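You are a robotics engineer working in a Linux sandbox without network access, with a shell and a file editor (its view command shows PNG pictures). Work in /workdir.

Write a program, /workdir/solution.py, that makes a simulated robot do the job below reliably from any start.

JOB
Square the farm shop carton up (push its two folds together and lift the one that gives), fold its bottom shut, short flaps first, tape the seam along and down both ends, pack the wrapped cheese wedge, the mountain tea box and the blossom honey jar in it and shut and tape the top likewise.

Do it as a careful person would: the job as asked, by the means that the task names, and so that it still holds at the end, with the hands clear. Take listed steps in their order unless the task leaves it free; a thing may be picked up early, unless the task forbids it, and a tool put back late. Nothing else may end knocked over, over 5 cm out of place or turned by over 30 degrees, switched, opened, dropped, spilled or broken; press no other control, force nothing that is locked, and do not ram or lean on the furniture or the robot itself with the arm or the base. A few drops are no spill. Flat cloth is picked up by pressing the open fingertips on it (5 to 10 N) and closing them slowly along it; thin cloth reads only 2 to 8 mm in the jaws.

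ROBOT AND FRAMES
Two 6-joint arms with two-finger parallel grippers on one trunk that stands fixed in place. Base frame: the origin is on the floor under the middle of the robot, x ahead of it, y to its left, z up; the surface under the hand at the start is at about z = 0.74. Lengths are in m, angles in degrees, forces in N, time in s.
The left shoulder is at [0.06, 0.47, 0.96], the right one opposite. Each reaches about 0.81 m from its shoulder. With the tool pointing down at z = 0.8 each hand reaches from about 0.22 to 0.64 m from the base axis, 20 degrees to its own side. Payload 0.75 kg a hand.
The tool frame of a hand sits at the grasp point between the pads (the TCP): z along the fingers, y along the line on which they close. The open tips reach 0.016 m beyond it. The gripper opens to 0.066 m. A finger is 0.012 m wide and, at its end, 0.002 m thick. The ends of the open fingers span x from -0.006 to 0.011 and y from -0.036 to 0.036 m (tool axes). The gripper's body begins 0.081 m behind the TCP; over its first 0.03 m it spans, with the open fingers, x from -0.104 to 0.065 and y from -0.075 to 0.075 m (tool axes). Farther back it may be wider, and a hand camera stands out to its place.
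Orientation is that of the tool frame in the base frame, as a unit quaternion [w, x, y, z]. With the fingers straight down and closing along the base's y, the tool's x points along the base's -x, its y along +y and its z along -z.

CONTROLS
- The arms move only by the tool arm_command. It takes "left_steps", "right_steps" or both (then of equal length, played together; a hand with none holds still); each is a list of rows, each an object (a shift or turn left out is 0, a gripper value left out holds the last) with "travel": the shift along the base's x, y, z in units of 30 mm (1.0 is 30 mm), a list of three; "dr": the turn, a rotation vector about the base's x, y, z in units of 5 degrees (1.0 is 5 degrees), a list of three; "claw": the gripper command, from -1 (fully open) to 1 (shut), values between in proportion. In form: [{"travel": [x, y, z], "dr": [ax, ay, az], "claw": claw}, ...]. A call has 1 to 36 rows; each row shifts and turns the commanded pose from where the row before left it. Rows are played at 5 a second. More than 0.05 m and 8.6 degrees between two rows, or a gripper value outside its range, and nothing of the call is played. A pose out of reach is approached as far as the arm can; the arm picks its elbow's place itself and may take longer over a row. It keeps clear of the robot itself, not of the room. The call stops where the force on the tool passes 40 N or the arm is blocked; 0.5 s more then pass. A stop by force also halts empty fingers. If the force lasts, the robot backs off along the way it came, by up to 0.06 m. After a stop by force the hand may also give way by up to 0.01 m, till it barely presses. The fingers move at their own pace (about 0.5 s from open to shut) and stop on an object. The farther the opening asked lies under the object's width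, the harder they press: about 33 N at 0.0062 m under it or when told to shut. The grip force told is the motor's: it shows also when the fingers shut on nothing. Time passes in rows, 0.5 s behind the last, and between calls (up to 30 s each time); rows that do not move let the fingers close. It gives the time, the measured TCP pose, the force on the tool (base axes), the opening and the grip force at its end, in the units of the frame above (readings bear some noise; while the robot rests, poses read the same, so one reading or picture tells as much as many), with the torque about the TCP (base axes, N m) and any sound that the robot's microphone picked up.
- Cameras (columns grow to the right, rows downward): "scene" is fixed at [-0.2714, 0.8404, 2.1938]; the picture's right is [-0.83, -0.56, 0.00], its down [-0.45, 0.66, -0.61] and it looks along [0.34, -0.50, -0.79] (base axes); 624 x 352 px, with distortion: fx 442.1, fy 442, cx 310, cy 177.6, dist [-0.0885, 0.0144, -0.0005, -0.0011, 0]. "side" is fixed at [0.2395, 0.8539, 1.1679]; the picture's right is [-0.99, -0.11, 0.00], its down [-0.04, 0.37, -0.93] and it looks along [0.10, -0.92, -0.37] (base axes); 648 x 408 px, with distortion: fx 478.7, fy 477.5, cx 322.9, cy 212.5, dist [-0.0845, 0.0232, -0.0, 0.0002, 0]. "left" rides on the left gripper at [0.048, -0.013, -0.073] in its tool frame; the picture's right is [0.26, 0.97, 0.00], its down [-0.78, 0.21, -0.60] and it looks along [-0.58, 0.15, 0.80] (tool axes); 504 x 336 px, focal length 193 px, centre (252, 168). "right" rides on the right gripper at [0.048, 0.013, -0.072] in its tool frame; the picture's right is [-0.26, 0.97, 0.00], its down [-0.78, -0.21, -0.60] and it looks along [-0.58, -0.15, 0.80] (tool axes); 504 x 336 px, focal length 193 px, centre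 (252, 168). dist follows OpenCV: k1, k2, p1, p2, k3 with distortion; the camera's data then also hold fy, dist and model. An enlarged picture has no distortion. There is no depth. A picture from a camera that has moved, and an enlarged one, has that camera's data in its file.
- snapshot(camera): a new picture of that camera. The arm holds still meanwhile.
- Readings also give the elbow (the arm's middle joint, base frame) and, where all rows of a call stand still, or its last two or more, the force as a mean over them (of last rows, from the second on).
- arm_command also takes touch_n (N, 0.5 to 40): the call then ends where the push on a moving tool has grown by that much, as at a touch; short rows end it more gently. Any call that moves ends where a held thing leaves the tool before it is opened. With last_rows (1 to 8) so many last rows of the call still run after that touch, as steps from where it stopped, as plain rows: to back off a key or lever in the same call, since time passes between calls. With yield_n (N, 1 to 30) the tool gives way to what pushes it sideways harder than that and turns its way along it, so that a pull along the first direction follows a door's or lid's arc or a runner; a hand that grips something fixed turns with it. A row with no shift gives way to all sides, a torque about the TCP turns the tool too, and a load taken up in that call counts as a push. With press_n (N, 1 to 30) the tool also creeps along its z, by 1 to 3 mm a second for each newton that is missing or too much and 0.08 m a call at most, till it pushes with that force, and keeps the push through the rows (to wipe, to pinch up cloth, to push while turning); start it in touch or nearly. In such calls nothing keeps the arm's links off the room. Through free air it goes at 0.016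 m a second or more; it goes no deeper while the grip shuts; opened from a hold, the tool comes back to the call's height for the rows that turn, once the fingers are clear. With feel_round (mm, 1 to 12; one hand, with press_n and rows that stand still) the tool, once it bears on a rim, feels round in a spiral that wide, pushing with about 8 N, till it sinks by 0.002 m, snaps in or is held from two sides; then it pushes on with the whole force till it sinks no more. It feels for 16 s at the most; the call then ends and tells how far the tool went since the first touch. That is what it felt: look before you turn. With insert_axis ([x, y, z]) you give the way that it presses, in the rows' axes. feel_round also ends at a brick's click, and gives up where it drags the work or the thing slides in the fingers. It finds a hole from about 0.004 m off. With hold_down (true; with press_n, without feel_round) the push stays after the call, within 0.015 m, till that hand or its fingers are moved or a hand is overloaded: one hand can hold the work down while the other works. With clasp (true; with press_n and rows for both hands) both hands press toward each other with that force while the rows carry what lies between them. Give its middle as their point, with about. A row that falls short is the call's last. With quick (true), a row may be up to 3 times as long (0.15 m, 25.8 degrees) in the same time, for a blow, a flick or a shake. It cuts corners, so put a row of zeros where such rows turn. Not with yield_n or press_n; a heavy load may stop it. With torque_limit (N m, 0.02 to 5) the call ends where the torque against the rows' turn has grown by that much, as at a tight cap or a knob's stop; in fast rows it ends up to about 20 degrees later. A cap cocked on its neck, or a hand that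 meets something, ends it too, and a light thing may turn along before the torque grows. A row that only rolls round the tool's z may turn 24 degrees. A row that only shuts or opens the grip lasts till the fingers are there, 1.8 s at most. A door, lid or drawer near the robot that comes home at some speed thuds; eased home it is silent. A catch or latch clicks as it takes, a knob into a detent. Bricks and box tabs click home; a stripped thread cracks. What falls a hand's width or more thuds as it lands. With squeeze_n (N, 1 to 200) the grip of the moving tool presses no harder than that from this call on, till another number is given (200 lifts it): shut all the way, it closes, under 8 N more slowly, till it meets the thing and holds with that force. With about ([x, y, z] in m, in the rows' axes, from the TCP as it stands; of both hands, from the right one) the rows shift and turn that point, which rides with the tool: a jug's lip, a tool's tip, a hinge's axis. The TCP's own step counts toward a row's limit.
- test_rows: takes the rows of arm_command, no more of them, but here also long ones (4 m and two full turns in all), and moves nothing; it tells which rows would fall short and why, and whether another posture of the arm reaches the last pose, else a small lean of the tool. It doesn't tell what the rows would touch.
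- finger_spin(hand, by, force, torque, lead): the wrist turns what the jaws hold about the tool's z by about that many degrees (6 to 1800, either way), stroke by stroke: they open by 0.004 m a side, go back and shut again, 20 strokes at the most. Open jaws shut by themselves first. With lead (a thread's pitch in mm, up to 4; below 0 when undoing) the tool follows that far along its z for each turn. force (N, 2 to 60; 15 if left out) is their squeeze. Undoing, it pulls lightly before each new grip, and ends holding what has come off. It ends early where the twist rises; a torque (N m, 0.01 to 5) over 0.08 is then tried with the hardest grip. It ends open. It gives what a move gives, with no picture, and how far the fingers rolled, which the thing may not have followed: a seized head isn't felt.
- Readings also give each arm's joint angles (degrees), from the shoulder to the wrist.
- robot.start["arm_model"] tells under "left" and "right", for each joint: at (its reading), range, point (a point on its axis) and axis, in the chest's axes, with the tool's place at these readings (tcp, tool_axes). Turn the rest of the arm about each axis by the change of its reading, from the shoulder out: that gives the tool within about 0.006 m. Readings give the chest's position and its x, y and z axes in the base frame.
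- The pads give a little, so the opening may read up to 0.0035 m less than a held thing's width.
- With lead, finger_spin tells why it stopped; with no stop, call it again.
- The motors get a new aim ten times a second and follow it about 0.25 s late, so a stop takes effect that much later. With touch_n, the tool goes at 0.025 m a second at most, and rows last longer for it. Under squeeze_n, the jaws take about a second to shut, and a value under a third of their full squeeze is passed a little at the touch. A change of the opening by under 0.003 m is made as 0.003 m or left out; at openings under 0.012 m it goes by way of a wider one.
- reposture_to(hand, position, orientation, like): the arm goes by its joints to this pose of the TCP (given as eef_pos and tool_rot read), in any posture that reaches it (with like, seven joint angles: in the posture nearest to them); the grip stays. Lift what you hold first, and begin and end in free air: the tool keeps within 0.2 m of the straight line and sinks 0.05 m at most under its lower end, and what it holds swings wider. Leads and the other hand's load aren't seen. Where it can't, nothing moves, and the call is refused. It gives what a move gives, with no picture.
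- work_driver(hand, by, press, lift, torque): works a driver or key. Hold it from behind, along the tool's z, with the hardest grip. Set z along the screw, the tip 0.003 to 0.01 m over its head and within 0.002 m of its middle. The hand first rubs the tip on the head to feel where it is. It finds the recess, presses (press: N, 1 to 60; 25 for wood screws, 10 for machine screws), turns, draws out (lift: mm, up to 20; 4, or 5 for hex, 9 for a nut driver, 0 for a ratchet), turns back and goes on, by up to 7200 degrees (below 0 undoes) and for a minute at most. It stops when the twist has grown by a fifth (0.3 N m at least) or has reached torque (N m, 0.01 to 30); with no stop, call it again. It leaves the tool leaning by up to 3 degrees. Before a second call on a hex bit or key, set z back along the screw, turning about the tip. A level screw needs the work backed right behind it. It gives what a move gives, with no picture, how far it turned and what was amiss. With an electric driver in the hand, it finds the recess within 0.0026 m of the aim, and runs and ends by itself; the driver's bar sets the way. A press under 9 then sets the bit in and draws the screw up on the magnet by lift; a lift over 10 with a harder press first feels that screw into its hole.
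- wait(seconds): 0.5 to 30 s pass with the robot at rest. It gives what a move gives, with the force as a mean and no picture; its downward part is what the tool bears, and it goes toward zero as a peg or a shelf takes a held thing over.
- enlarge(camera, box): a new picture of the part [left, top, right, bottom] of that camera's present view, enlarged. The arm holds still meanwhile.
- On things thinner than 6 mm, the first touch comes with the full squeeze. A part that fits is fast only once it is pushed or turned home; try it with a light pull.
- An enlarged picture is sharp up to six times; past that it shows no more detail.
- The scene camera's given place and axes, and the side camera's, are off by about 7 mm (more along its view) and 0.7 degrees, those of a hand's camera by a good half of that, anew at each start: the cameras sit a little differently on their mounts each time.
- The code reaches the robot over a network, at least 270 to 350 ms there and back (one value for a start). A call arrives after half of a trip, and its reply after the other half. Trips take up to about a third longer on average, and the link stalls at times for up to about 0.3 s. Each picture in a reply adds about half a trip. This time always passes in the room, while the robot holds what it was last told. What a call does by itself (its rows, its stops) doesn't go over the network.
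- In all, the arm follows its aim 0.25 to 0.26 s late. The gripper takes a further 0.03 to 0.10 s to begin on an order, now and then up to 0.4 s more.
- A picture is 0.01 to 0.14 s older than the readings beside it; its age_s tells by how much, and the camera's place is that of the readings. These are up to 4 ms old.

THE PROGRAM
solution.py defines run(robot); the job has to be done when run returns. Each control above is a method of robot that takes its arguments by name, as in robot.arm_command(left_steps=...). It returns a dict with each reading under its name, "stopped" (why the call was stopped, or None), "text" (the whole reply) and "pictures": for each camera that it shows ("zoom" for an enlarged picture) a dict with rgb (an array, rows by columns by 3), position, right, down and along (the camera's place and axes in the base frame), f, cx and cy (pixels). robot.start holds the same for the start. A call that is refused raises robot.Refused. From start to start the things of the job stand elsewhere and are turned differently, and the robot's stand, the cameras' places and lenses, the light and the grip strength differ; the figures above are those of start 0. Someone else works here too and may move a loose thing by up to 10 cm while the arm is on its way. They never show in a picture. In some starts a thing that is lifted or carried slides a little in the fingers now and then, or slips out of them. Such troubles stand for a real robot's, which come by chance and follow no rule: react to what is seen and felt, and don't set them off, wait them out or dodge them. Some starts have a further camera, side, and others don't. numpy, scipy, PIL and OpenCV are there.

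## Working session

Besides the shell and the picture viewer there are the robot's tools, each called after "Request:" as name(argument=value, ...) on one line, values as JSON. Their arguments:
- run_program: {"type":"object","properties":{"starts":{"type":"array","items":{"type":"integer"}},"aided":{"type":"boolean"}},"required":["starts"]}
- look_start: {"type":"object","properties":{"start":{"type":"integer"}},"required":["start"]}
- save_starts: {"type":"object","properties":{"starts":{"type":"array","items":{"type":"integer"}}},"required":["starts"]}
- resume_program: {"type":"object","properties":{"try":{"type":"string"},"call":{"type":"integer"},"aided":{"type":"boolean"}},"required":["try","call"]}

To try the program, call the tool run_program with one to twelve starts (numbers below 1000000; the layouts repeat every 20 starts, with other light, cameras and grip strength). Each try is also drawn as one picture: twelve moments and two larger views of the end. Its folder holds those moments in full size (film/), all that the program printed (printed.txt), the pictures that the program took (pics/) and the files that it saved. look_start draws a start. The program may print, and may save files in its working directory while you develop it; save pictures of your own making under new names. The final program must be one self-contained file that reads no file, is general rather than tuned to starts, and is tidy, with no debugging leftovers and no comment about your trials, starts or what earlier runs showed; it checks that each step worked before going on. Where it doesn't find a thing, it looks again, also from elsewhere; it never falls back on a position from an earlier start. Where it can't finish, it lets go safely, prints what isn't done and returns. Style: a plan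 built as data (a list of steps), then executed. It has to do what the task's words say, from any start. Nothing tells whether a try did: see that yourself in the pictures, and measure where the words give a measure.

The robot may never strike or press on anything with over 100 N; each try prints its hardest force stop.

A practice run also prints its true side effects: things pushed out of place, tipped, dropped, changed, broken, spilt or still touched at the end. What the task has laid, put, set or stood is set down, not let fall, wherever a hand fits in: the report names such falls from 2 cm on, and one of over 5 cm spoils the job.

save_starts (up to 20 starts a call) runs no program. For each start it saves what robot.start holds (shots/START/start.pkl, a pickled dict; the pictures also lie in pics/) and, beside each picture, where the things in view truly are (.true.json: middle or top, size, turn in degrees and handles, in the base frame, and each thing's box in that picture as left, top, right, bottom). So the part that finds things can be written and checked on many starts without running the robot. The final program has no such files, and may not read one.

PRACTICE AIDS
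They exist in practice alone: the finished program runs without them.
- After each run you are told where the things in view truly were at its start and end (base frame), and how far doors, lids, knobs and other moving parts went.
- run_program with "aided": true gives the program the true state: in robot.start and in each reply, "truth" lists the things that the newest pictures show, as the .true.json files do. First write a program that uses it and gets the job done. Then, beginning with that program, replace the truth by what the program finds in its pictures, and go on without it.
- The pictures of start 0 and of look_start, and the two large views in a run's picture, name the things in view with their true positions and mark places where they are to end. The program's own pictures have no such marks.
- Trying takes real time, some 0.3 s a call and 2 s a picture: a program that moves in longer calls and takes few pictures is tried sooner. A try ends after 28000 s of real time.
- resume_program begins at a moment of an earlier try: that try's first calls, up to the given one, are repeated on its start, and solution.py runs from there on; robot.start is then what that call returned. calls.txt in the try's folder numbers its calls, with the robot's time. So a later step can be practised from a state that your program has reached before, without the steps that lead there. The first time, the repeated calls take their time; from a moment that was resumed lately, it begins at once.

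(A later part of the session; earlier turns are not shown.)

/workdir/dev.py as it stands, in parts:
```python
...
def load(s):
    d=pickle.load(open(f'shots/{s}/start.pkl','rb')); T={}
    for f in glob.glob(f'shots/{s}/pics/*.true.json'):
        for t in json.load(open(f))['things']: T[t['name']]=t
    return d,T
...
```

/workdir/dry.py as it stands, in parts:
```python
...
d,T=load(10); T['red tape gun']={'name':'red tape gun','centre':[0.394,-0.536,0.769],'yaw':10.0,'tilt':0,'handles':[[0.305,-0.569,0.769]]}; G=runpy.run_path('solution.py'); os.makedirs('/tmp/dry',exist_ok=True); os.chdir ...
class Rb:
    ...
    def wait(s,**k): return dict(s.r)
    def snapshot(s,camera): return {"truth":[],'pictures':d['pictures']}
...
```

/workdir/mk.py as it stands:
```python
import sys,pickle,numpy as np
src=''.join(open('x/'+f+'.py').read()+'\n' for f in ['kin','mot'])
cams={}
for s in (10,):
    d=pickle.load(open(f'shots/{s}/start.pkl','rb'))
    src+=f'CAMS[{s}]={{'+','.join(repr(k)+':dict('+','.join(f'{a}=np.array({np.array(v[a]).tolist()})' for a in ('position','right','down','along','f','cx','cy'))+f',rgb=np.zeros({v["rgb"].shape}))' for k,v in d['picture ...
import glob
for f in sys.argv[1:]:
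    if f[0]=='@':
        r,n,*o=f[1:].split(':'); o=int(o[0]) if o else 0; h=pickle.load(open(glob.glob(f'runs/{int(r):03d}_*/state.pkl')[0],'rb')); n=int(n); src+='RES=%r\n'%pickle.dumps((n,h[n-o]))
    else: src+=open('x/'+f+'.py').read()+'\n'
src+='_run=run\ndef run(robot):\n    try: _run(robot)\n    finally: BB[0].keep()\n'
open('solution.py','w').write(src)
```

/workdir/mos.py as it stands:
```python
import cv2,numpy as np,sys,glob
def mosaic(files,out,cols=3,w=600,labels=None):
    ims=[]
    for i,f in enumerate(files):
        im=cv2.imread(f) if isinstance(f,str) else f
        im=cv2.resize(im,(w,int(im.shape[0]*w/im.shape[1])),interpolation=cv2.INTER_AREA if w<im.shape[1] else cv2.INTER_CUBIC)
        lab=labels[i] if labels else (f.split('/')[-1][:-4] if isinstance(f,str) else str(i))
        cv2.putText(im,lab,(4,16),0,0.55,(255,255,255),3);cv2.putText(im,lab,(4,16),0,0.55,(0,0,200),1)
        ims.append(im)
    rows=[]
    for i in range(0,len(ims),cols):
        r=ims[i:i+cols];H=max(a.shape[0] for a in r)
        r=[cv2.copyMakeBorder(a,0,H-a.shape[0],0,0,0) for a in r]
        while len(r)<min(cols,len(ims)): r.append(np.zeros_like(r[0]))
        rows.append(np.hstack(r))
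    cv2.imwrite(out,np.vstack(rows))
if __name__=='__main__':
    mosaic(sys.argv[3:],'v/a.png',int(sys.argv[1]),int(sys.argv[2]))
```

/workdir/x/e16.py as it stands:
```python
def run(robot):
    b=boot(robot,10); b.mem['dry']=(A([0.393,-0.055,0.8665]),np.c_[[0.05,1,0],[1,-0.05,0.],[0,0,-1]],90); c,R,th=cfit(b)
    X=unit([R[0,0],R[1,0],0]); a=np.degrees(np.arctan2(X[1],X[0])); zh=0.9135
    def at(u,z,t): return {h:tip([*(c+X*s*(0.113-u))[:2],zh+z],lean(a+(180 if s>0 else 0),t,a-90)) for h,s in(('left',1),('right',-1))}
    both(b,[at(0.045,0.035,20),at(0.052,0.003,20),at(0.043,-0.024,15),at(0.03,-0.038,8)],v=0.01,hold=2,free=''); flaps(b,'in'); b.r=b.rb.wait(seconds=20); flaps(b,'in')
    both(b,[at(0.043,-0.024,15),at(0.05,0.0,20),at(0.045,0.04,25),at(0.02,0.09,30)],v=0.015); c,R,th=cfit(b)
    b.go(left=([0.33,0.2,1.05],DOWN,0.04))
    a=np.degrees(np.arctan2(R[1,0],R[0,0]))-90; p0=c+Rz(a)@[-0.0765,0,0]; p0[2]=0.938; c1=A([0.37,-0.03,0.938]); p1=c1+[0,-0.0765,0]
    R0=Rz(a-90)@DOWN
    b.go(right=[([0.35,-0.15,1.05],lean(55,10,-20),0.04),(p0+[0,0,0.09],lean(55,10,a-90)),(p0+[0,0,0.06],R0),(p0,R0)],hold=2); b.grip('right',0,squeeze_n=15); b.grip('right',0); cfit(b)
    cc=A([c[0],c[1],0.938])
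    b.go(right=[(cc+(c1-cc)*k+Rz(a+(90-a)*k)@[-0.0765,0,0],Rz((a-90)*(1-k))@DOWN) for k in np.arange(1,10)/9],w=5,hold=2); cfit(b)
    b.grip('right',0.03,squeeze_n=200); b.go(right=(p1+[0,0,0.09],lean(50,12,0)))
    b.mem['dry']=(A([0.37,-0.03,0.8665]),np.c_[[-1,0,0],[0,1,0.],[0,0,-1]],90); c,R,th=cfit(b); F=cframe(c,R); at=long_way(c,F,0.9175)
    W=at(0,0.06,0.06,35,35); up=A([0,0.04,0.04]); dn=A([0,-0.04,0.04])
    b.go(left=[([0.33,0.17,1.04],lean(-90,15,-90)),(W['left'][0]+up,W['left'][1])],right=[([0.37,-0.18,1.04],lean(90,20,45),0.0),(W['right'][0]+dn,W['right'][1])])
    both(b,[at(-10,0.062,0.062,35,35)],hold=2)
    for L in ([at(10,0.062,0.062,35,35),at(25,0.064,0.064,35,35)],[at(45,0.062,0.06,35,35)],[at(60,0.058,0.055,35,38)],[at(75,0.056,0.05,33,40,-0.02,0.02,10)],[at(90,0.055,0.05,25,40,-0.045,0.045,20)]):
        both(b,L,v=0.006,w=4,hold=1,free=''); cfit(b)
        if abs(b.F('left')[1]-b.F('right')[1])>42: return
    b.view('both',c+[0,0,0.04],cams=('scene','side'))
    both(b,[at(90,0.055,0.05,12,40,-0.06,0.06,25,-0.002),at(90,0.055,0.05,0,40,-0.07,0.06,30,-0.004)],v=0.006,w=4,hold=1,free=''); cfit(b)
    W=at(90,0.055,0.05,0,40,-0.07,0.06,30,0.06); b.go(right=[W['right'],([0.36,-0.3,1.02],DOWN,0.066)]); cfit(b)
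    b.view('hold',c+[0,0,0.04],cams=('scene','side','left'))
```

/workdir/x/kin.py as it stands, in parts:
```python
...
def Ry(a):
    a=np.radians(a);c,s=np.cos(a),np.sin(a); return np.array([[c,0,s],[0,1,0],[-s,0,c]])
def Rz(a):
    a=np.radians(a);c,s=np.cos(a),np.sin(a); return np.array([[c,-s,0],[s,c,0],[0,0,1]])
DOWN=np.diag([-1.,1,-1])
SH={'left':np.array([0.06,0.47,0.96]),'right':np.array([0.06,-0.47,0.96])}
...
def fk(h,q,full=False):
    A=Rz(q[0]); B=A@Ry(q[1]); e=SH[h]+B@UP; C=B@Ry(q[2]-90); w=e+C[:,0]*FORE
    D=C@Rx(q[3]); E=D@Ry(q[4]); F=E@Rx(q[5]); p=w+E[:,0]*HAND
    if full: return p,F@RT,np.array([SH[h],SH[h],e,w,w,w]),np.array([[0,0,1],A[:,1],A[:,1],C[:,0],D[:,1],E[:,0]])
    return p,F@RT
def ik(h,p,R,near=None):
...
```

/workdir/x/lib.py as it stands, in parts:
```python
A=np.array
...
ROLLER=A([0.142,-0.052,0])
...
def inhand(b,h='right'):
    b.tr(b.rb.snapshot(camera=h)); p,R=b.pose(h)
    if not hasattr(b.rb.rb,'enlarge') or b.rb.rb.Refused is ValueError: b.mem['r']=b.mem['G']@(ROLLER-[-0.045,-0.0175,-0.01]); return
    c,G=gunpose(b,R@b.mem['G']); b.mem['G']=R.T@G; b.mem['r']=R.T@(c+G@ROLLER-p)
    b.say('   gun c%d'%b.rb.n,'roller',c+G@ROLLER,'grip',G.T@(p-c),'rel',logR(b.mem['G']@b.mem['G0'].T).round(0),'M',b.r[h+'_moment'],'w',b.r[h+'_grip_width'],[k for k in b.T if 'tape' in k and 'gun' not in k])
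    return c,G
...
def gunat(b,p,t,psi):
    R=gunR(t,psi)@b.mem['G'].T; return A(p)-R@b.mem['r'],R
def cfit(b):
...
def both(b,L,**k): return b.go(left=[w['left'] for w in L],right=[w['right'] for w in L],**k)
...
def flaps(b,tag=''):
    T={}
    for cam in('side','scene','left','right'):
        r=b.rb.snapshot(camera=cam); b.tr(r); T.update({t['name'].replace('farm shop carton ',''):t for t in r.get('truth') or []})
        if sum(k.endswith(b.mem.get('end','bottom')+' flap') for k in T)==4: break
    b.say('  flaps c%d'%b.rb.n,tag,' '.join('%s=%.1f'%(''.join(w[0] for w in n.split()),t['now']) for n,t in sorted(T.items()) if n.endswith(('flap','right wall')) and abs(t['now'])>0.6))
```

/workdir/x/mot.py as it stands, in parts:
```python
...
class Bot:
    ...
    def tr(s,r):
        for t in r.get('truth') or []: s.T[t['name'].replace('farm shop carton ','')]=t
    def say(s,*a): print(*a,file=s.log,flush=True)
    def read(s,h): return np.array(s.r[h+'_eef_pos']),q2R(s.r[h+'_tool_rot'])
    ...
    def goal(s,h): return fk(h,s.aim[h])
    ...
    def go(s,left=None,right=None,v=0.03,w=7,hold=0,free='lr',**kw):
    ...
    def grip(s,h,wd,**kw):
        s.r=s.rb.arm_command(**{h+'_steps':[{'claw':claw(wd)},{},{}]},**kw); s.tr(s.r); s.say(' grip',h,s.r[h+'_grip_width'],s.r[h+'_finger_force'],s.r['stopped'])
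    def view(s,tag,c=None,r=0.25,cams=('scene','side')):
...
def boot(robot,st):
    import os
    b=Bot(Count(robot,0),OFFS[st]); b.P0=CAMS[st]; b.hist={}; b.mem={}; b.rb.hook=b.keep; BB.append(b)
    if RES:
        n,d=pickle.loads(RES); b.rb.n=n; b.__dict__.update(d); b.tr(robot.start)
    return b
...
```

Request:
resume_program(try="025_start10", call=114, aided=true)

```text
start 10: the program ran to its end; ended at 248 s after 23 calls; force stops 0; side effects: parcel back bottom is still touched; parcel front bottom is still touched; picture: runs/028_start10/film.png
truly, at the start (base frame, m): farm shop carton middle [0.375, -0.125, 0.742], turned -90.0 degrees; wrapped cheese wedge middle [0.377, 0.276, 0.76], turned -153.0 degrees; farm shop carton inside top [0.33, -0.125, 0.818], turned -90.0 degrees; mountain tea box middle [0.527, 0.107, 0.76], turned -171.0 degrees; blossom honey jar middle [0.384, 0.109, 0.771], turned -175.0 degrees; farm shop carton left bottom flap middle [0.29, -0.09, 0.748], turned to 0.0 degrees (shut 90.0, open 0.0); farm shop carton left wall middle [0.375, -0.09, 0.748], turned to 2.0 degrees (shut 90.0, open 0.0); farm shop carton front bottom flap middle [0.286, -0.125, 0.742], turned to 0.0 degrees (shut 90.0, open 0.0); farm shop carton left top flap middle [0.46, -0.09, 0.748], turned to 0.0 degrees (shut 90.0, open 0.0); farm shop carton front top flap middle [0.464, -0.125, 0.742], turned to 0.0 degrees (shut 90.0, open 0.0); farm shop carton back bottom flap middle [0.286, -0.275, 0.751], turned to 0.0 degrees (shut 90.0, open 0.0); farm shop carton back wall middle [0.375, -0.275, 0.751], turned to 178.0 degrees (shut 90.0, open 0.0); farm shop carton right bottom flap middle [0.29, -0.31, 0.744],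 turned to -0.0 degrees (shut 90.0, open 0.0); farm shop carton right wall middle [0.375, -0.31, 0.744], turned to 2.0 degrees (shut 90.0, open 0.0); farm shop carton back top flap middle [0.464, -0.275, 0.751], turned to 0.0 degrees (shut 90.0, open 0.0); farm shop carton right top flap middle [0.46, -0.31, 0.744], turned to -0.0 degrees (shut 90.0, open 0.0)
truly, at the end (base frame, m): farm shop carton middle [0.373, -0.117, 0.866], turned -4.0 degrees; wrapped cheese wedge middle [0.441, 0.368, 0.76], turned 180.0 degrees; farm shop carton inside top [0.377, -0.04, 0.911], turned -4.0 degrees; mountain tea box middle [0.58, 0.296, 0.76], turned -171.0 degrees; blossom honey jar middle [0.3, 0.38, 0.771], turned -145.0 degrees; farm shop carton front bottom flap middle [0.374, -0.103, 0.953], turned to 21.0 degrees (shut 90.0, open 0.0); farm shop carton back bottom flap middle [0.381, 0.023, 0.953], turned to 21.0 degrees (shut 90.0, open 0.0); farm shop carton right bottom flap middle [0.451, -0.045, 0.919], turned to 82.0 degrees (shut 90.0, open 0.0); farm shop carton left bottom flap middle [0.304, -0.036, 0.919], turned to 81.8 degrees (shut 90.0, open 0.0); farm shop carton back wall middle [0.382, 0.036, 0.866], turned to 90.1 degrees (shut 90.0, open 0.0); farm shop carton right wall middle [0.489, -0.047, 0.866], turned to 89.9 degrees (shut 90.0, open 0.0); farm shop carton left wall middle [0.266, -0.033, 0.866], turned to 89.9 degrees (shut 90.0, open 0.0); farm shop carton front top flap middle [0.373, -0.116, 0.778], turned to 0.9 degrees (shut 90.0, open 0.0); farm shop carton back top flap middle [0.382, 0.036, 0.778], turned to 0.3 degrees (shut 90.0, open 0.0); farm shop carton right top flap middle [0.489, -0.047, 0.782], turned to -0.0 degrees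 (shut 90.0, open 0.0); farm shop carton left top flap middle [0.266, -0.033, 0.782], turned to 0.0 degrees (shut 90.0, open 0.0)
truly, parts that move: farm shop carton left bottom flap turns from 90 (shut) to 0 (open) degrees: 0 at the start, 0 to 132.6 on the way, 81.8 at the end; farm shop carton left wall turns from 90 (shut) to 0 (open) degrees: 2 at the start, 2 to 89.9 on the way, 89.9 at the end; farm shop carton front bottom flap turns from 90 (shut) to 0 (open) degrees: 0 at the start, -0.9 to 21 on the way, 21 at the end; farm shop carton left top flap turns from 90 (shut) to 0 (open) degrees: 0 at the start, 0 to 0 on the way, 0 at the end; farm shop carton front top flap turns from 90 (shut) to 0 (open) degrees: 0 at the start, 0 to 2.3 on the way, 0.9 at the end; farm shop carton back bottom flap turns from 90 (shut) to 0 (open) degrees: 0 at the start, 0 to 21 on the way, 21 at the end; farm shop carton back wall turns from 90 (shut) to 0 (open) degrees: 178 at the start, 90.1 to 178 on the way, 90.1 at the end; farm shop carton right bottom flap turns from 90 (shut) to 0 (open) degrees: -0 at the start, -0 to 135.3 on the way, 82 at the end
```

```bash
cd /workdir; cat runs/028_start10/log.txt | cut -c1-120 | sed 's/ w 0.*//'; python3 mos.py 3 500 runs/028_start10/v*.png
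```

```text
  CARTON c115 [ 0.391 -0.058  0.866] X [0.05 1.   0.  ] Z [-0.  0. -1.] th 88.5 ftf=2 lbf=64 rbf=62
 c116 l [0.391 0.02  0.898] e [-4.2 -6.8  6.5] [-1.  -0.5 -0.8] F [-7.  6.  1.]
 c116 r [ 0.384 -0.136  0.898] e [-2.7  7.8  6.7] [ 1.1 -1.   0.5] F [-4. -0.  3.]
  flaps c117 in ftf=2.3 lbf=132.1 rbf=133.8 rw=88.2
  flaps c119 in ftf=2.1 lbf=132.6 rbf=135.3 rw=88.2
 c120 l [0.397 0.043 1.016] e [ 0.9  0.3 -1.7] [0.1 0.1 0. ] F [ 11. -12.   2.]
 c120 r [ 0.385 -0.159  1.015] e [-0.9  0.4 -2.8] [-0.3  0.3 -0.3] F [ 8.  6. -1.]
  CARTON c121 [ 0.392 -0.058  0.866] X [0.05 1.   0.  ] Z [-0.  0. -1.] th 88.1 ftf=1 lbf=80 rbf=82
 c122 l [0.328 0.198 1.054] e [-2.3 -1.7  4. ] [-0.1  0.  -0.1] F [ 8. -8.  2.]
 c123 r [ 0.316 -0.054  0.94 ] e [0.8 0.2 2. ] [-1.3 -0.1  0.4] F [1. 1. 4.]
 grip right 0.0027 14.5 None
 grip right 0.0027 14.2 None
  CARTON c126 [ 0.39  -0.058  0.866] X [0.04 1.   0.  ] Z [-0.  0. -1.] th 88.0 ftf=1 lbf=80 rbf=82
 c127 r [ 0.37  -0.108  0.939] e [ 0.1 -2.   1.4] [0.2 0.5 0.2] F [-7. -9. -2.]
  CARTON c128 [ 0.364 -0.036  0.867] X [-1.    0.01 -0.  ] Z [-0.   -0.01 -1.  ] th 87.4 fbf=-1 ftf=1 lbf=80 rbf=82
 grip right 0.0297 0.0 None
 c130 r [ 0.37  -0.106  1.026] e [ 0.1  0.7 -1.6] [-0.4  0.4  0.1] F [ 2.  1. -3.]
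  CARTON c131 [ 0.364 -0.037  0.866] X [-1.  0.  0.] Z [-0. -0. -1.] th 87.4 fbf=-1 ftf=1 lbf=80 rbf=82
 c132 l [0.362 0.074 1.042] e [-0.3  0.9 -0.5] [ 0.9  0.6 -0.4] F [-8.  8. -3.]
 c132 r [ 0.363 -0.164  1.032] e [-0.7 -0.9 -0.3] [-0.1  1.   0.1] F [8. 5. 2.]
 c133 l [0.361 0.042 1.005] e [-1.3 -1.9  2.4] [ 0.4  0.1 -0.6] F [-4.  3.  1.]
 c133 r [ 0.364 -0.132  0.992] e [ 0.4  1.1 -0.9] [0.2 0.3 0.3] F [-1. -1.  1.]
 c134 l [0.373 0.018 1.   ] e [11.4 11.5 -1.1] [0.8 0.2 1.1] F [-9. 16. -2.]
 c134 r [ 0.374 -0.104  0.992] e [ 9.8 -8.7  0.8] [-0.3 -0.1 -1.2] F [ -6. -12.   1.]
  CARTON c135 [ 0.374 -0.039  0.866] X [-1.    0.06  0.  ] Z [-0. -0. -1.] th 89.8 bbf=15 fbf=17 ftf=1 lbf=81 rbf=82
 c136 l [0.39  0.012 0.993] e [28.2 23.5  5.2] [ 0.9 -0.6  3. ] F [-12.  26.   5.]
 c136 r [ 0.389 -0.105  0.981] e [ 25.  -25.6   4.3] [-1.  -0.7 -3.2] F [ -7. -22.   5.]
  CARTON c137 [ 0.377 -0.04   0.866] X [-1.    0.06  0.  ] Z [-0. -0. -1.] th 89.9 bbf=21 fbf=21 ftf=1 lbf=82 rbf=82[ WARN:0@0.008] global loadsave.cpp:275 findDecoder imread_('runs/028_start10/v*.png'): can't open/read file: check file path/integrity
Traceback (most recent call last):
  File "/workdir/mos.py", line 18, in <module>
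    mosaic(sys.argv[3:],'v/a.png',int(sys.argv[1]),int(sys.argv[2]))
    ~~~~~~^^^^^^^^^^^^^^^^^^^^^^^^^^^^^^^^^^^^^^^^^^^^^^^^^^^^^^^^^^
  File "/workdir/mos.py", line 6, in mosaic
    im=cv2.resize(im,(w,int(im.shape[0]*w/im.shape[1])),interpolation=cv2.INTER_AREA if w<im.shape[1] else cv2.INTER_CUBIC)
                            ^^^^^^^^
AttributeError: 'NoneType' object has no attribute 'shape'
```

View /workdir/v/a.png

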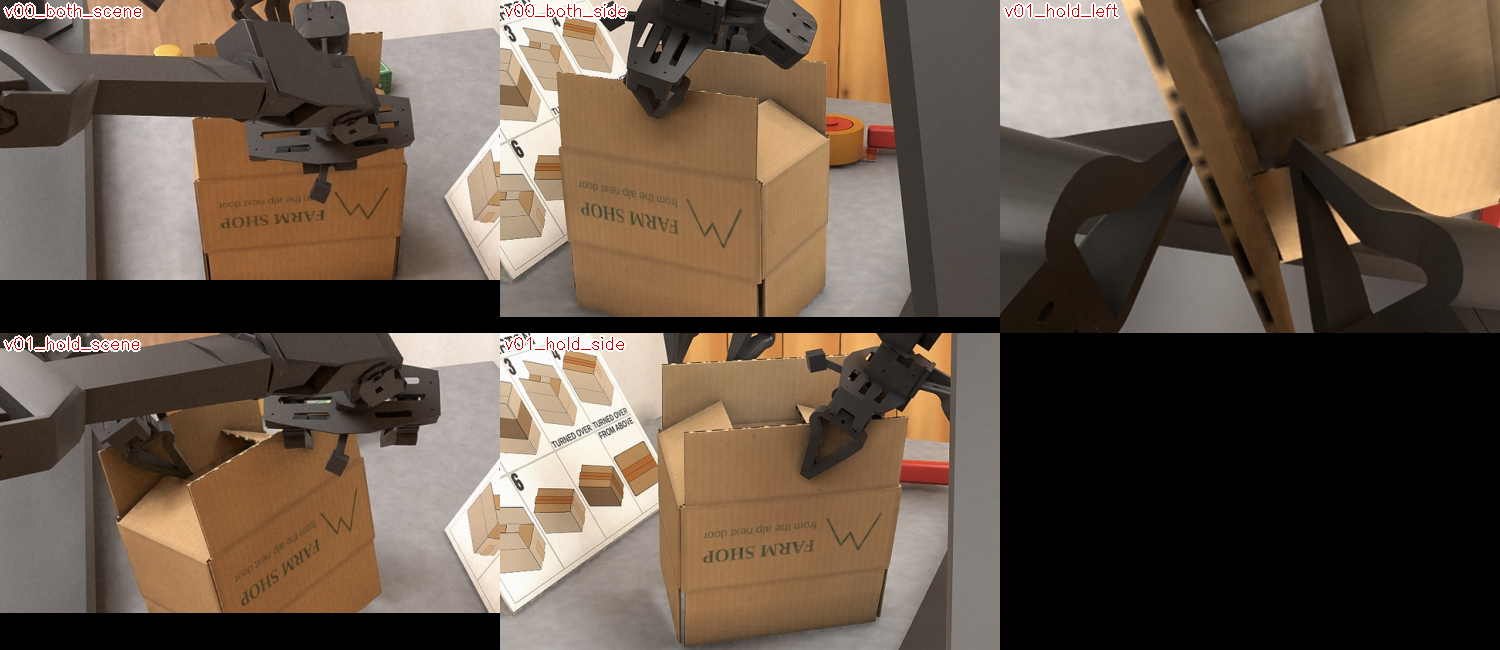

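```bash
cd /workdir
python3 - <<'E'
s=open('x/e16.py').read()
i=s.index("    both(b,[at(0.045,0.035,20)"); j=s.index("    b.go(left=([0.33,0.2,1.05]")
s=s[:i]+"""    b.verbose=False; IN=[at(0.05,0.003,20),at(0.043,-0.024,15),at(0.03,-0.038,8)]; OUT=IN[::-1][1:]+[at(0.045,0.03,20)]
    for k in range(2): b.r=b.rb.wait(seconds=30)
    flaps(b,'in'); both(b,OUT,v=0.015); flaps(b,'80s')
    for k in range(4): both(b,IN+OUT,v=0.015,free='')
    flaps(b,'4x')
    both(b,IN+[at(0.02,-0.04,0),at(0.014,-0.04,-6)],v=0.01,hold=2,free=''); flaps(b,'in'); b.r=b.rb.wait(seconds=20); flaps(b,'in')
    both(b,[at(0.03,-0.036,6),at(0.043,-0.024,15),at(0.05,0.0,20),at(0.045,0.04,25),at(0.02,0.09,30)],v=0.015); c,R,th=cfit(b); b.verbose=True
"""+s[j:]
open('x/e17.py','w').write(s)
E
python3 mk.py lib e17 @28:119 && python3 dry.py | grep -c LIMIT
```

```text
0
```

Request:
resume_program(try="028_start10", call=119, aided=true)

```text
start 10: the program ran to its end; ended at 369 s after 48 calls; force stops 0; side effects: parcel back bottom is still touched; parcel front bottom is still touched; picture: runs/029_start10/film.png
truly, at the start (base frame, m): farm shop carton middle [0.375, -0.125, 0.742], turned -90.0 degrees; wrapped cheese wedge middle [0.377, 0.276, 0.76], turned -153.0 degrees; farm shop carton inside top [0.33, -0.125, 0.818], turned -90.0 degrees; mountain tea box middle [0.527, 0.107, 0.76], turned -171.0 degrees; blossom honey jar middle [0.384, 0.109, 0.771], turned -175.0 degrees; farm shop carton left bottom flap middle [0.29, -0.09, 0.748], turned to 0.0 degrees (shut 90.0, open 0.0); farm shop carton left wall middle [0.375, -0.09, 0.748], turned to 2.0 degrees (shut 90.0, open 0.0); farm shop carton front bottom flap middle [0.286, -0.125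, 0.742], turned to 0.0 degrees (shut 90.0, open 0.0); farm shop carton left top flap middle [0.46, -0.09, 0.748], turned to 0.0 degrees (shut 90.0, open 0.0); farm shop carton front top flap middle [0.464, -0.125, 0.742], turned to 0.0 degrees (shut 90.0, open 0.0); farm shop carton back bottom flap middle [0.286, -0.275, 0.751], turned to 0.0 degrees (shut 90.0, open 0.0); farm shop carton back wall middle [0.375, -0.275, 0.751], turned to 178.0 degrees (shut 90.0, open 0.0); farm shop carton right bottom flap middle [0.29, -0.31, 0.744], turned to -0.0 degrees (shut 90.0, open 0.0); farm shop carton right wall middle [0.375, -0.31, 0.744], turned to 2.0 degrees (shut 90.0, open 0.0); farm shop carton back top flap middle [0.464, -0.275, 0.751], turned to 0.0 degrees (shut 90.0, open 0.0); farm shop carton right top flap middle [0.46, -0.31, 0.744], turned to -0.0 degrees (shut 90.0, open 0.0)
truly, at the end (base frame, m): farm shop carton middle [0.369, -0.117, 0.868], turned -1.0 degrees; wrapped cheese wedge middle [0.441, 0.368, 0.76], turned 180.0 degrees; farm shop carton inside top [0.37, -0.041, 0.913], turned -1.0 degrees; mountain tea box middle [0.58, 0.296, 0.76], turned -171.0 degrees; blossom honey jar middle [0.3, 0.38, 0.771], turned -145.0 degrees; farm shop carton left bottom flap middle [0.294, -0.037, 0.913], turned to 90.8 degrees (shut 90.0, open 0.0); farm shop carton back bottom flap middle [0.365, -0.002, 0.921], turned to 85.7 degrees (shut 90.0, open 0.0); farm shop carton left wall middle [0.256, -0.038, 0.866], turned to 92.4 degrees (shut 90.0, open 0.0); farm shop carton front bottom flap middle [0.369, -0.079, 0.921], turned to 86.3 degrees (shut 90.0, open 0.0); farm shop carton back wall middle [0.366, 0.036, 0.868], turned to 87.6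 degrees (shut 90.0, open 0.0); farm shop carton right bottom flap middle [0.441, -0.044, 0.914], turned to 92.9 degrees (shut 90.0, open 0.0); farm shop carton left top flap middle [0.257, -0.038, 0.781], turned to 0.0 degrees (shut 90.0, open 0.0); farm shop carton back top flap middle [0.368, 0.036, 0.779], turned to -0.1 degrees (shut 90.0, open 0.0); farm shop carton front top flap middle [0.371, -0.117, 0.779], turned to 1.2 degrees (shut 90.0, open 0.0); farm shop carton right wall middle [0.48, -0.043, 0.87], turned to 92.4 degrees (shut 90.0, open 0.0); farm shop carton right top flap middle [0.481, -0.043, 0.785], turned to -0.0 degrees (shut 90.0, open 0.0)
truly, parts that move: farm shop carton left bottom flap turns from 90 (shut) to 0 (open) degrees: 0 at the start, 0 to 149.1 on the way, 90.8 at the end; farm shop carton left wall turns from 90 (shut) to 0 (open) degrees: 2 at the start, 2 to 92.4 on the way, 92.4 at the end; farm shop carton front bottom flap turns from 90 (shut) to 0 (open) degrees: 0 at the start, -1.5 to 86.3 on the way, 86.3 at the end; farm shop carton left top flap turns from 90 (shut) to 0 (open) degrees: 0 at the start, 0 to 0 on the way, 0 at the end; farm shop carton front top flap turns from 90 (shut) to 0 (open) degrees: 0 at the start, 0 to 2.3 on the way, 1.2 at the end; farm shop carton back bottom flap turns from 90 (shut) to 0 (open) degrees: 0 at the start, 0 to 85.9 on the way, 85.7 at the end; farm shop carton back wall turns from 90 (shut) to 0 (open) degrees: 178 at the start, 87.6 to 178 on the way, 87.6 at the end; farm shop carton right bottom flap turns from 90 (shut) to 0 (open) degrees: -0 at the start, -0 to 152.8 on the way, 92.9 at the end
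```

```bash
cd /workdir; cat runs/029_start10/log.txt | cut -c1-120 | sed 's/ w 0.*//'; python3 mos.py 3 500 runs/029_start10/v*.png
```

```text
  CARTON c120 [ 0.39  -0.059  0.866] X [0.05 1.   0.  ] Z [-0.  0. -1.] th 88.2 ftf=2 lbf=133 rbf=135
  flaps c123 in ftf=1.8 lbf=134.8 rbf=137.4 rw=88.2
  flaps c125 80s ftf=1.4 lbf=81.7 rbf=83.2 rw=88.0
  flaps c130 4x btf=0.7 ftf=1.4 lbf=81.7 rbf=83.2 rw=87.4
  flaps c132 in btf=0.7 ftf=1.3 lbf=149.1 rbf=152.8 rw=87.4
  flaps c134 in btf=1.1 ftf=0.8 lbf=149.0 rbf=152.8 rw=87.4
  CARTON c136 [ 0.386 -0.061  0.866] X [0.02 1.   0.  ] Z [-0.  0. -1.] th 87.4 btf=1 lbf=97 rbf=98
 c137 l [0.329 0.203 1.054] e [-0.6  2.6  3.9] [-0.5 -0.3 -0.3] F [ 8. -7.  3.]
 c138 r [ 0.307 -0.06   0.939] e [-1.6 -0.1  0.8] [-1.1 -0.1  0.4] F [-0.  1.  3.]
 grip right 0.0027 14.6 None
 grip right 0.0027 14.6 None
  CARTON c141 [ 0.38  -0.061  0.866] X [0.02 1.   0.  ] Z [ 0.  0. -1.] th 87.4 btf=1 lbf=96 rbf=97
 c142 r [ 0.371 -0.106  0.939] e [1.1 0.1 1.5] [ 0.1  0.5 -0.1] F [-6. -7. -1.]
  CARTON c143 [ 0.363 -0.035  0.869] X [-1.    0.01  0.  ] Z [-0.   -0.02 -1.  ] th 87.4 btf=1 fbf=-2 lbf=96 rbf=96
 grip right 0.0297 0.0 None
 c145 r [ 0.373 -0.105  1.026] e [ 2.8  1.7 -2. ] [0.2 0.2 0.1] F [ 1.  1. -4.]
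  CARTON c146 [ 0.363 -0.037  0.866] X [-1.    0.01  0.  ] Z [-0. -0. -1.] th 87.4 btf=1 fbf=-1 lbf=96 rbf=96
 c147 l [0.362 0.072 1.047] e [ 0.7 -2.1  4.6] [ 1.1  0.8 -0.1] F [-8.  7. -4.]
 c147 r [ 0.36  -0.163  1.035] e [-2.2 -1.1  2.7] [0.2 0.6 0.1] F [ 4.  3. -0.]
 c148 l [0.362 0.042 1.01 ] e [ 0.6 -2.   7. ] [ 0.2 -0.2 -0.6] F [1. 1. 3.]
 c148 r [ 0.36  -0.135  0.992] e [-2.4 -1.7 -1. ] [-0.2  0.4  0.2] F [ 1. -1.  3.]
 c149 l [0.369 0.016 1.   ] e [ 7.6  9.1 -1.6] [ 0.7 -0.1  1.2] F [-9. 16. -1.]
 c149 r [ 0.372 -0.103  0.992] e [ 9.2 -8.5  1.1] [-0.2 -0.1 -0.9] F [ -6. -10.   0.]
  CARTON c150 [ 0.37  -0.041  0.866] X [-1.    0.03  0.  ] Z [-0. -0. -1.] th 87.4 bbf=16 fbf=18 ftf=1 lbf=95 rbf=96
 c151 l [ 0.368 -0.004  0.99 ] e [7.1 6.8 2.2] [ 0.2 -0.2  0.9] F [-7. 14.  3.]
 c151 r [ 0.372 -0.085  0.981] e [ 9.4 -6.2  4.8] [ 0.1 -0.7 -1. ] F [-4. -9.  3.]
  CARTON c152 [ 0.37  -0.041  0.866] X [-1.    0.03  0.  ] Z [-0. -0. -1.] th 87.4 bbf=37 fbf=36 ftf=1 lbf=95 rbf=96
 c153 l [ 0.367 -0.014  0.981] e [6.6 3.7 7.3] [-0.5 -0.7  0.9] F [-4.  9.  5.]
 c153 r [ 0.369 -0.078  0.969] e [ 6.9 -3.8  7. ] [ 0.7 -0.4 -0.9] F [ 3. -1. 10.]
  CARTON c154 [ 0.37  -0.041  0.866] X [-1.    0.03  0.  ] Z [-0. -0. -1.] th 87.4 bbf=51 fbf=48 ftf=1 lbf=95 rbf=96
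 c155 l [ 0.352 -0.018  0.964] e [14.1  5.9  5.5] [-0.6 -1.4  1. ] F [10. -8.  6.]
 c155 r [ 0.377 -0.068  0.955] e [-5.8  5.6  7.7] [0.8 0.1 0.7] F [-8. -6.  6.]
  CARTON c156 [ 0.369 -0.04   0.866] X [-1.    0.04 -0.  ] Z [-0. -0. -1.] th 92.4 bbf=68 btf=1 fbf=65 lbf=91 rbf=93
 c157 l [ 0.322 -0.022  0.946] e [11.8  6.3  4.2] [ 0.2 -1.   0.8] F [5. 0. 8.]
 c157 r [ 0.401 -0.064  0.941] e [-6.3  7.5  7.1] [ 0.9 -0.1  0.8] F [-10.  -5.   6.]
  CARTON c158 [ 0.37  -0.039  0.866] X [-1.    0.03 -0.  ] Z [-0. -0. -1.] th 92.4 bbf=86 btf=1 fbf=81 lbf=91 rbf=93
# both c160 [0.37, -0.116, 0.866] -2.0 90 bbf=86 btf=1 fbf=81 lbf=91 rbf=93 rw=92
 c161 l [ 0.297 -0.032  0.938] e [14.4  4.6  8.7] [-0.2 -1.4  1.1] F [-0. 12.  4.]
 c161 r [ 0.42  -0.067  0.936] e [-2.4  4.3  5.9] [0.6 0.  0.6] F [-1. -1.  5.]
  CARTON c162 [ 0.37  -0.039  0.866] X [-1.    0.02 -0.  ] Z [-0. -0. -1.] th 92.4 bbf=86 btf=1 fbf=86 lbf=91 rbf=93
 c163 r [ 0.361 -0.303  1.019] e [ 0.5 -2.7 -0.8] [-0.5  0.1  0.4] F [ 7.  4. -1.]
  CARTON c164 [ 0.368 -0.04   0.868] X [-1.    0.02 -0.01] Z [ 0.01  0.   -1.  ] th 92.4 bbf=86 fbf=86 ftf=1 lbf=91 rbf=
# hold c167 [0.369, -0.117, 0.868] -1.0 90 bbf=86 fbf=86 ftf=1 lbf=91 rbf=93 rw=92
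```

View /workdir/v/a.png

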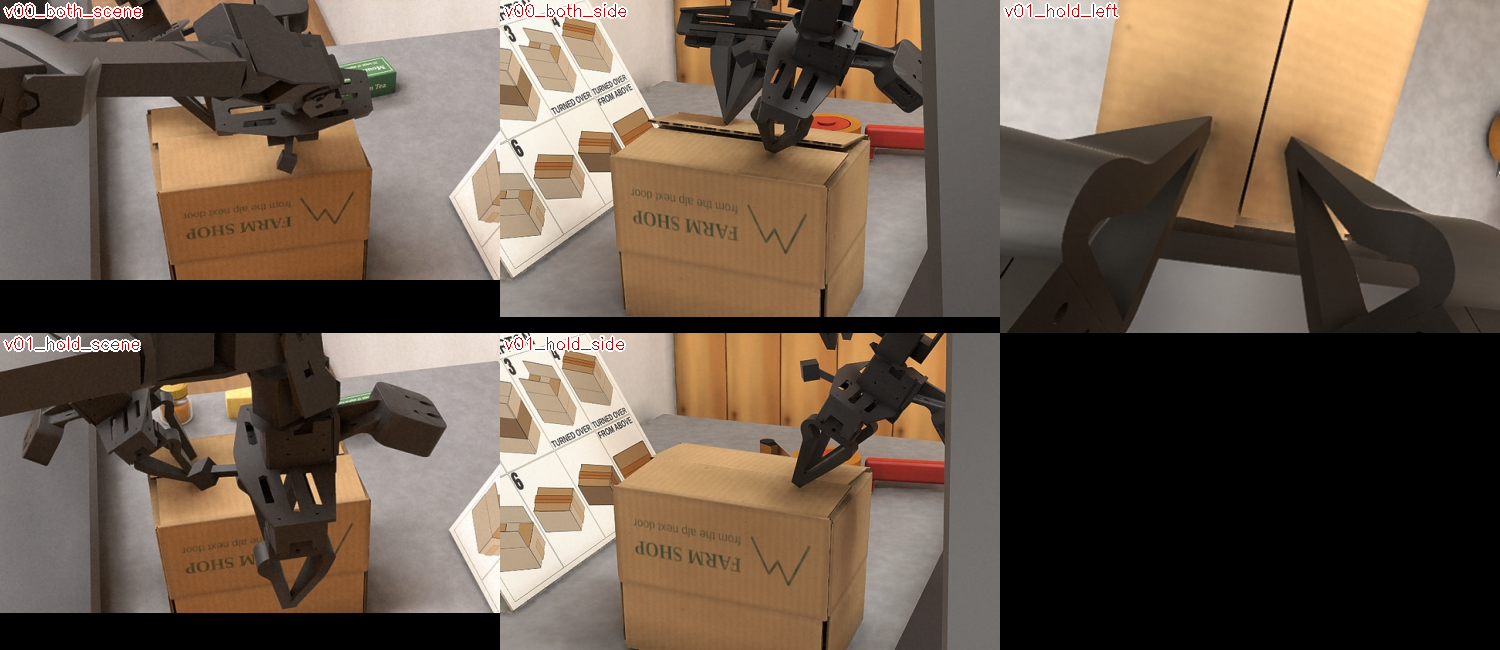

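```bash
cd /workdir
cat >> x/lib.py <<'E'
def dryrun(b): return b.rb.rb.Refused is ValueError
def takegun(b):
    b.go(right=([0.33,-0.5,0.95],DOWN,0.066)); b.tr(b.rb.snapshot(camera='right'))
    g=b.T['red tape gun']; G=Rz(g['yaw']); c=A(g['centre'])
    p=c+G@[-0.045,-0.0175,0]; p[2]=0.759; R=G@Rz(180)@DOWN
    b.go(right=[(p+[0,0,0.15],Rz(-90)@DOWN),(p+[0,0,0.1],R),(p+[0,0,0.04],R)],hold=2)
    b.go(right=(p,R),v=0.01,hold=1); b.grip('right',0.0,squeeze_n=200)
    b.mem['G']=b.mem['G0']=R.T@G; b.load['right']=(0.4,A([0.04,0,0.05]))
    b.go(right=[(p+[0,0,0.05],R),(p+[0.04,0,0.15],R),(p+[0.08,0,0.25],R)],v=0.015,hold=2,free='')
    if dryrun(b): b.mem['G']=Ry(-39)@b.mem['G0']
    inhand(b)
def tapes(b): b.say('   things',{k:(v.get('centre'),v.get('size')) for k,v in b.T.items() if 'tape' in k and 'gun' not in k})
E
cat > x/e18.py <<'E'
def run(robot):
    b=boot(robot,10); T=[-1,0,0]; p,R=b.goal('left'); b.go(left=(p+[0.008,0,-0.004],R),v=0.004,hold=1,free='')
    takegun(b); b.mem['dry']=(A([0.368,-0.04,0.8665]),np.c_[[-1,0,0],[0,1,0.],[0,0,-1]],90); c,R,th=cfit(b); y=c[1]; xw=c[0]+0.113; zt=0.9195
    R=b.goal('right')[1]; b.go(right=(A([0.45,-0.42,1.08]),Rz(60)@R),w=5,free='')
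    b.go(right=gunat(b,[xw+0.06,y-0.12,0.92],T,85),w=5,v=0.02,hold=2,free=''); inhand(b)
    b.go(right=[gunat(b,[xw+0.05,y,0.92],T,85),gunat(b,[xw+0.035,y,0.87],T,85)],v=0.015,hold=2); inhand(b)
    b.go(right=gunat(b,[xw+0.025,y,0.87],T,85),v=0.015,hold=2); inhand(b); b.view('pre',[xw,y,0.92],0.15,cams=('right','scene','side'))
E
python3 mk.py lib e18 @29:167 && python3 dry.py | cut -c1-80
```

```text
 c168 l [ 0.294 -0.039  0.931] [-75  37  64  29  71  97]
 c169 r [ 0.33  -0.501  0.95 ] [ -5 -13 125  -4  69  -8]
 c171 r [ 0.35  -0.561  0.797] [-16  13 130  -5  38 151]
 c172 r [ 0.351 -0.561  0.758] [-16  20 131  -4  31 151]
 c174 r [ 0.438 -0.561  1.015] [-12   5  92  -4  84 155]
 c180 r [ 0.454 -0.419  1.086] [  8   7  76  -4  98 115]
LIMIT right [ 10.639  32.332  39.85   21.092 121.256 179.629]Traceback (most recent call last):
  File "/workdir/dry.py", line 23, in <module>
    try: G['run'](Rb())
         ~~~~~~~~^^^^^^
  File "solution.py", line 238, in run
    try: _run(robot)
         ~~~~^^^^^^^
  File "solution.py", line 231, in run
    b.go(right=gunat(b,[xw+0.06,y-0.12,0.92],T,85),w=5,v=0.02,hold=2,free=''); inhand(b)
    ~~~~^^^^^^^^^^^^^^^^^^^^^^^^^^^^^^^^^^^^^^^^^^^^^^^^^^^^^^^^^^^^^^^^^^^^^
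  File "solution.py", line 103, in go
    s.r=s.rb.arm_command(**{h+'_steps':rows[h][i:i+36] for h in P},**kw); s.tr(s.r)
        ~~~~~~~~~~~~~~~~^^^^^^^^^^^^^^^^^^^^^^^^^^^^^^^^^^^^^^^^^^^^^^^^
  File "solution.py", line 60, in f
    s.n+=1; return getattr(s.rb,k)(**kw)
                   ~~~~~~~~~~~~~~~^^^^^^
  File "/workdir/dry.py", line 18, in arm_command
    s.set(h,np.array(s.r[h+'_eef_pos'])+0.03*np.array(row.get('travel',[0,0,0])),G['rv'](5*np.array(row.get('dr',[0,0,0])))@G['q2R'](s.r[h+'_tool_rot']),G['joints'](s.r,h))
    ~~~~~^^^^^^^^^^^^^^^^^^^^^^^^^^^^^^^^^^^^^^^^^^^^^^^^^^^^^^^^^^^^^^^^^^^^^^^^^^^^^^^^^^^^^^^^^^^^^^^^^^^^^^^^^^^^^^^^^^^^^^^^^^^^^^^^^^^^^^^^^^^^^^^^^^^^^^^^^^^^^^^^^^^
  File "/workdir/dry.py", line 13, in set
    q=G['ik'](h,p,R,near); assert q is not None,(h,p)
                                  ^^^^^^^^^^^^^
AssertionError: ('right', array([ 0.509, -0.269,  1.099]))
```

```bash
cd /workdir; cat >> x/lib.py <<'E'
def jline(b,h,*poses,step=5):
    q=b.aim[h]; out=[]
    for P in poses:
        q1=ik(h,A(P[0],float),P[1],q); n=int(np.ceil(np.abs(q1-q).max()/step))
        out+=[fk(h,q+(q1-q)*k/n) for k in range(1,n+1)]; q=q1
    return out
E
python3 - <<'E'
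s=open('x/e18.py').read()
s=s.replace("    R=b.goal('right')[1]; b.go(right=(A([0.45,-0.42,1.08]),Rz(60)@R),w=5,free='')\n","")
s=s.replace("b.go(right=gunat(b,[xw+0.06,y-0.12,0.92],T,85),w=5,v=0.02,hold=2,free='')","b.go(right=jline(b,'right',gunat(b,[xw+0.03,y-0.16,0.92],T,85)),w=8,v=0.04,hold=2,free='')").replace("gunat(b,[xw+0.05,y,0.92],T,85)","gunat(b,[xw+0.04,y,0.90],T,85)")
open('x/e18.py','w').write(s)
E
python3 mk.py lib e18 @29:167 && python3 dry.py 2>&1| cut -c1-80 | tail
```

```text
  File "solution.py", line 60, in f
    s.n+=1; return getattr(s.rb,k)(**kw)
                   ~~~~~~~~~~~~~~~^^^^^^
  File "/workdir/dry.py", line 18, in arm_command
    s.set(h,np.array(s.r[h+'_eef_pos'])+0.03*np.array(row.get('travel',[0,0,0]))
    ~~~~~^^^^^^^^^^^^^^^^^^^^^^^^^^^^^^^^^^^^^^^^^^^^^^^^^^^^^^^^^^^^^^^^^^^^^^^
  File "/workdir/dry.py", line 13, in set
    q=G['ik'](h,p,R,near); assert q is not None,(h,p)
                                  ^^^^^^^^^^^^^
AssertionError: ('right', array([ 0.535, -0.03 ,  1.093]))
```

```bash
cd /workdir; cat > /tmp/a.py <<'E'
exec(open('x/kin.py').read()+open('x/mot.py').read()+open('x/lib.py').read())
class B: pass
b=B()
for droop in (30,39,48):
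  b.mem={'G':Ry(-droop)@(Rz(180)@DOWN).T}; b.mem['r']=b.mem['G']@(ROLLER-[-0.052,-0.0175,-0.015])
  for yc in(-0.04,-0.08):
    for u,z,psi in((.135,.87,85),(.125,.93,85),(.125,.93,75),(0,.931,60),(-.125,.87,40),(-.135,.80,40),(-.135,.80,20)):
        p,R=gunat(b,[0.37+u,yc,z],[-1,0,0],psi); w=p-R[:,2]*HAND-SH['right']; q=ik('right',p,R)
        print(droop,yc,u,z,psi,'%.3f'%np.linalg.norm(w),None if q is None else q.round().astype(int))
E
python3 /tmp/a.py
```

```text
30 -0.04 0.135 0.87 85 0.568 [ 31  37  52  55  61 -77]
30 -0.04 0.125 0.93 85 0.584 [ 32  37  42  51  68 -67]
30 -0.04 0.125 0.93 75 0.545 [ 35  24  63  51  55 -80]
30 -0.04 0 0.931 60 0.413 [ 55  -4 105  50  23 -90]
30 -0.04 -0.125 0.87 40 0.300 [  94   -5  132 -119   30   78]
30 -0.04 -0.135 0.8 40 0.279 [  96    6  136 -134   41   98]
30 -0.04 -0.135 0.8 20 0.288 [ 108   24  135 -128   66   90]
30 -0.08 0.135 0.87 85 0.550 [ 27  32  61  58  63 -83]
30 -0.08 0.125 0.93 85 0.567 [ 28  30  53  54  68 -73]
30 -0.08 0.125 0.93 75 0.526 [ 31  19  71  55  56 -86]
30 -0.08 0 0.931 60 0.387 [ 50 -10 112  55  26 -97]
30 -0.08 -0.125 0.87 40 0.264 [  94  -13  140 -119   31   78]
30 -0.08 -0.135 0.8 40 0.240 [  97    0  145 -135   43  100]
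30 -0.08 -0.135 0.8 20 0.250 [ 111   21  142 -127   70   94]
39 -0.04 0.135 0.87 85 0.584 [ 33  40  42  42  68 -65]
39 -0.04 0.125 0.93 85 0.603 [ 33  45  22  39  79 -54]
39 -0.04 0.125 0.93 75 0.562 [ 37  26  55  37  60 -68]
39 -0.04 0 0.931 60 0.432 [ 58  -3 100  18  27 -58]
39 -0.04 -0.125 0.87 40 0.325 [ 97  -4 126 -94  35  56]
39 -0.04 -0.135 0.8 40 0.302 [  99    6  131 -111   40   79]
39 -0.04 -0.135 0.8 20 0.312 [ 111   24  129 -113   65   81]
39 -0.08 0.135 0.87 85 0.566 [ 29  34  53  45  67 -72]
39 -0.08 0.125 0.93 85 0.585 [ 30  34  41  42  75 -63]
39 -0.08 0.125 0.93 75 0.542 [ 33  20  64  41  60 -74]
39 -0.08 0 0.931 60 0.406 [ 54  -9 107  25  28 -66]
39 -0.08 -0.125 0.87 40 0.290 [ 99 -11 134 -94  36  57]
39 -0.08 -0.135 0.8 40 0.264 [ 101    0  140 -112   42   82]
39 -0.08 -0.135 0.8 20 0.275 [ 114   21  137 -112   68   85]
48 -0.04 0.135 0.87 85 0.603 [ 35  48  22  31  80 -54]
48 -0.04 0.125 0.93 85 0.624 None
48 -0.04 0.125 0.93 75 0.581 [ 39  30  44  25  69 -58]
48 -0.04 0 0.931 60 0.454 [ 62  -1  94  -1  37 -40]
48 -0.04 -0.125 0.87 40 0.353 [100  -1 120 -78  44  42]
48 -0.04 -0.135 0.8 40 0.330 [102   7 125 -91  44  63]
48 -0.04 -0.135 0.8 20 0.340 [ 113   25  123 -100   67   72]
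48 -0.08 0.135 0.87 85 0.583 [ 31  37  43  34  75 -63]
48 -0.08 0.125 0.93 85 0.605 [ 32  44  19  32  89 -52]
48 -0.08 0.125 0.93 75 0.560 [ 36  23  56  28  66 -64]
48 -0.08 0 0.931 60 0.428 [ 58  -7 101   4  36 -46]
48 -0.08 -0.125 0.87 40 0.318 [101  -8 128 -78  45  44]
48 -0.08 -0.135 0.8 40 0.292 [103   1 134 -92  45  66]
48 -0.08 -0.135 0.8 20 0.303 [116  22 131 -99  69  76]
```

```bash
cd /workdir; python3 - <<'E'
s=open('x/e18.py').read()
s=s.replace("gunat(b,[xw+0.04,y,0.90],T,85),gunat(b,[xw+0.035,y,0.87],T,85)","gunat(b,[xw+0.035,y-0.08,0.88],T,80),gunat(b,[xw+0.035,y,0.87],T,80)").replace("[xw+0.025,y,0.87],T,85","[xw+0.025,y,0.87],T,80").replace("y-0.16,0.92],T,85","y-0.16,0.91],T,80")
open('x/e18.py','w').write(s)
E
python3 mk.py lib e18 @29:167 && python3 dry.py 2>&1| cut -c1-80 | tail -4
```

```text
 c174 r [ 0.438 -0.561  1.015] [-12   5  92  -4  84 155]
 c181 r [ 0.516 -0.186  1.111] [ 17  18  71  45  73 -89]
 c183 r [ 0.52  -0.027  1.073] [ 34  35  50  38  63 -73]
 c185 r [ 0.505 -0.03   1.072] [ 35  32  56  39  61 -75]
```

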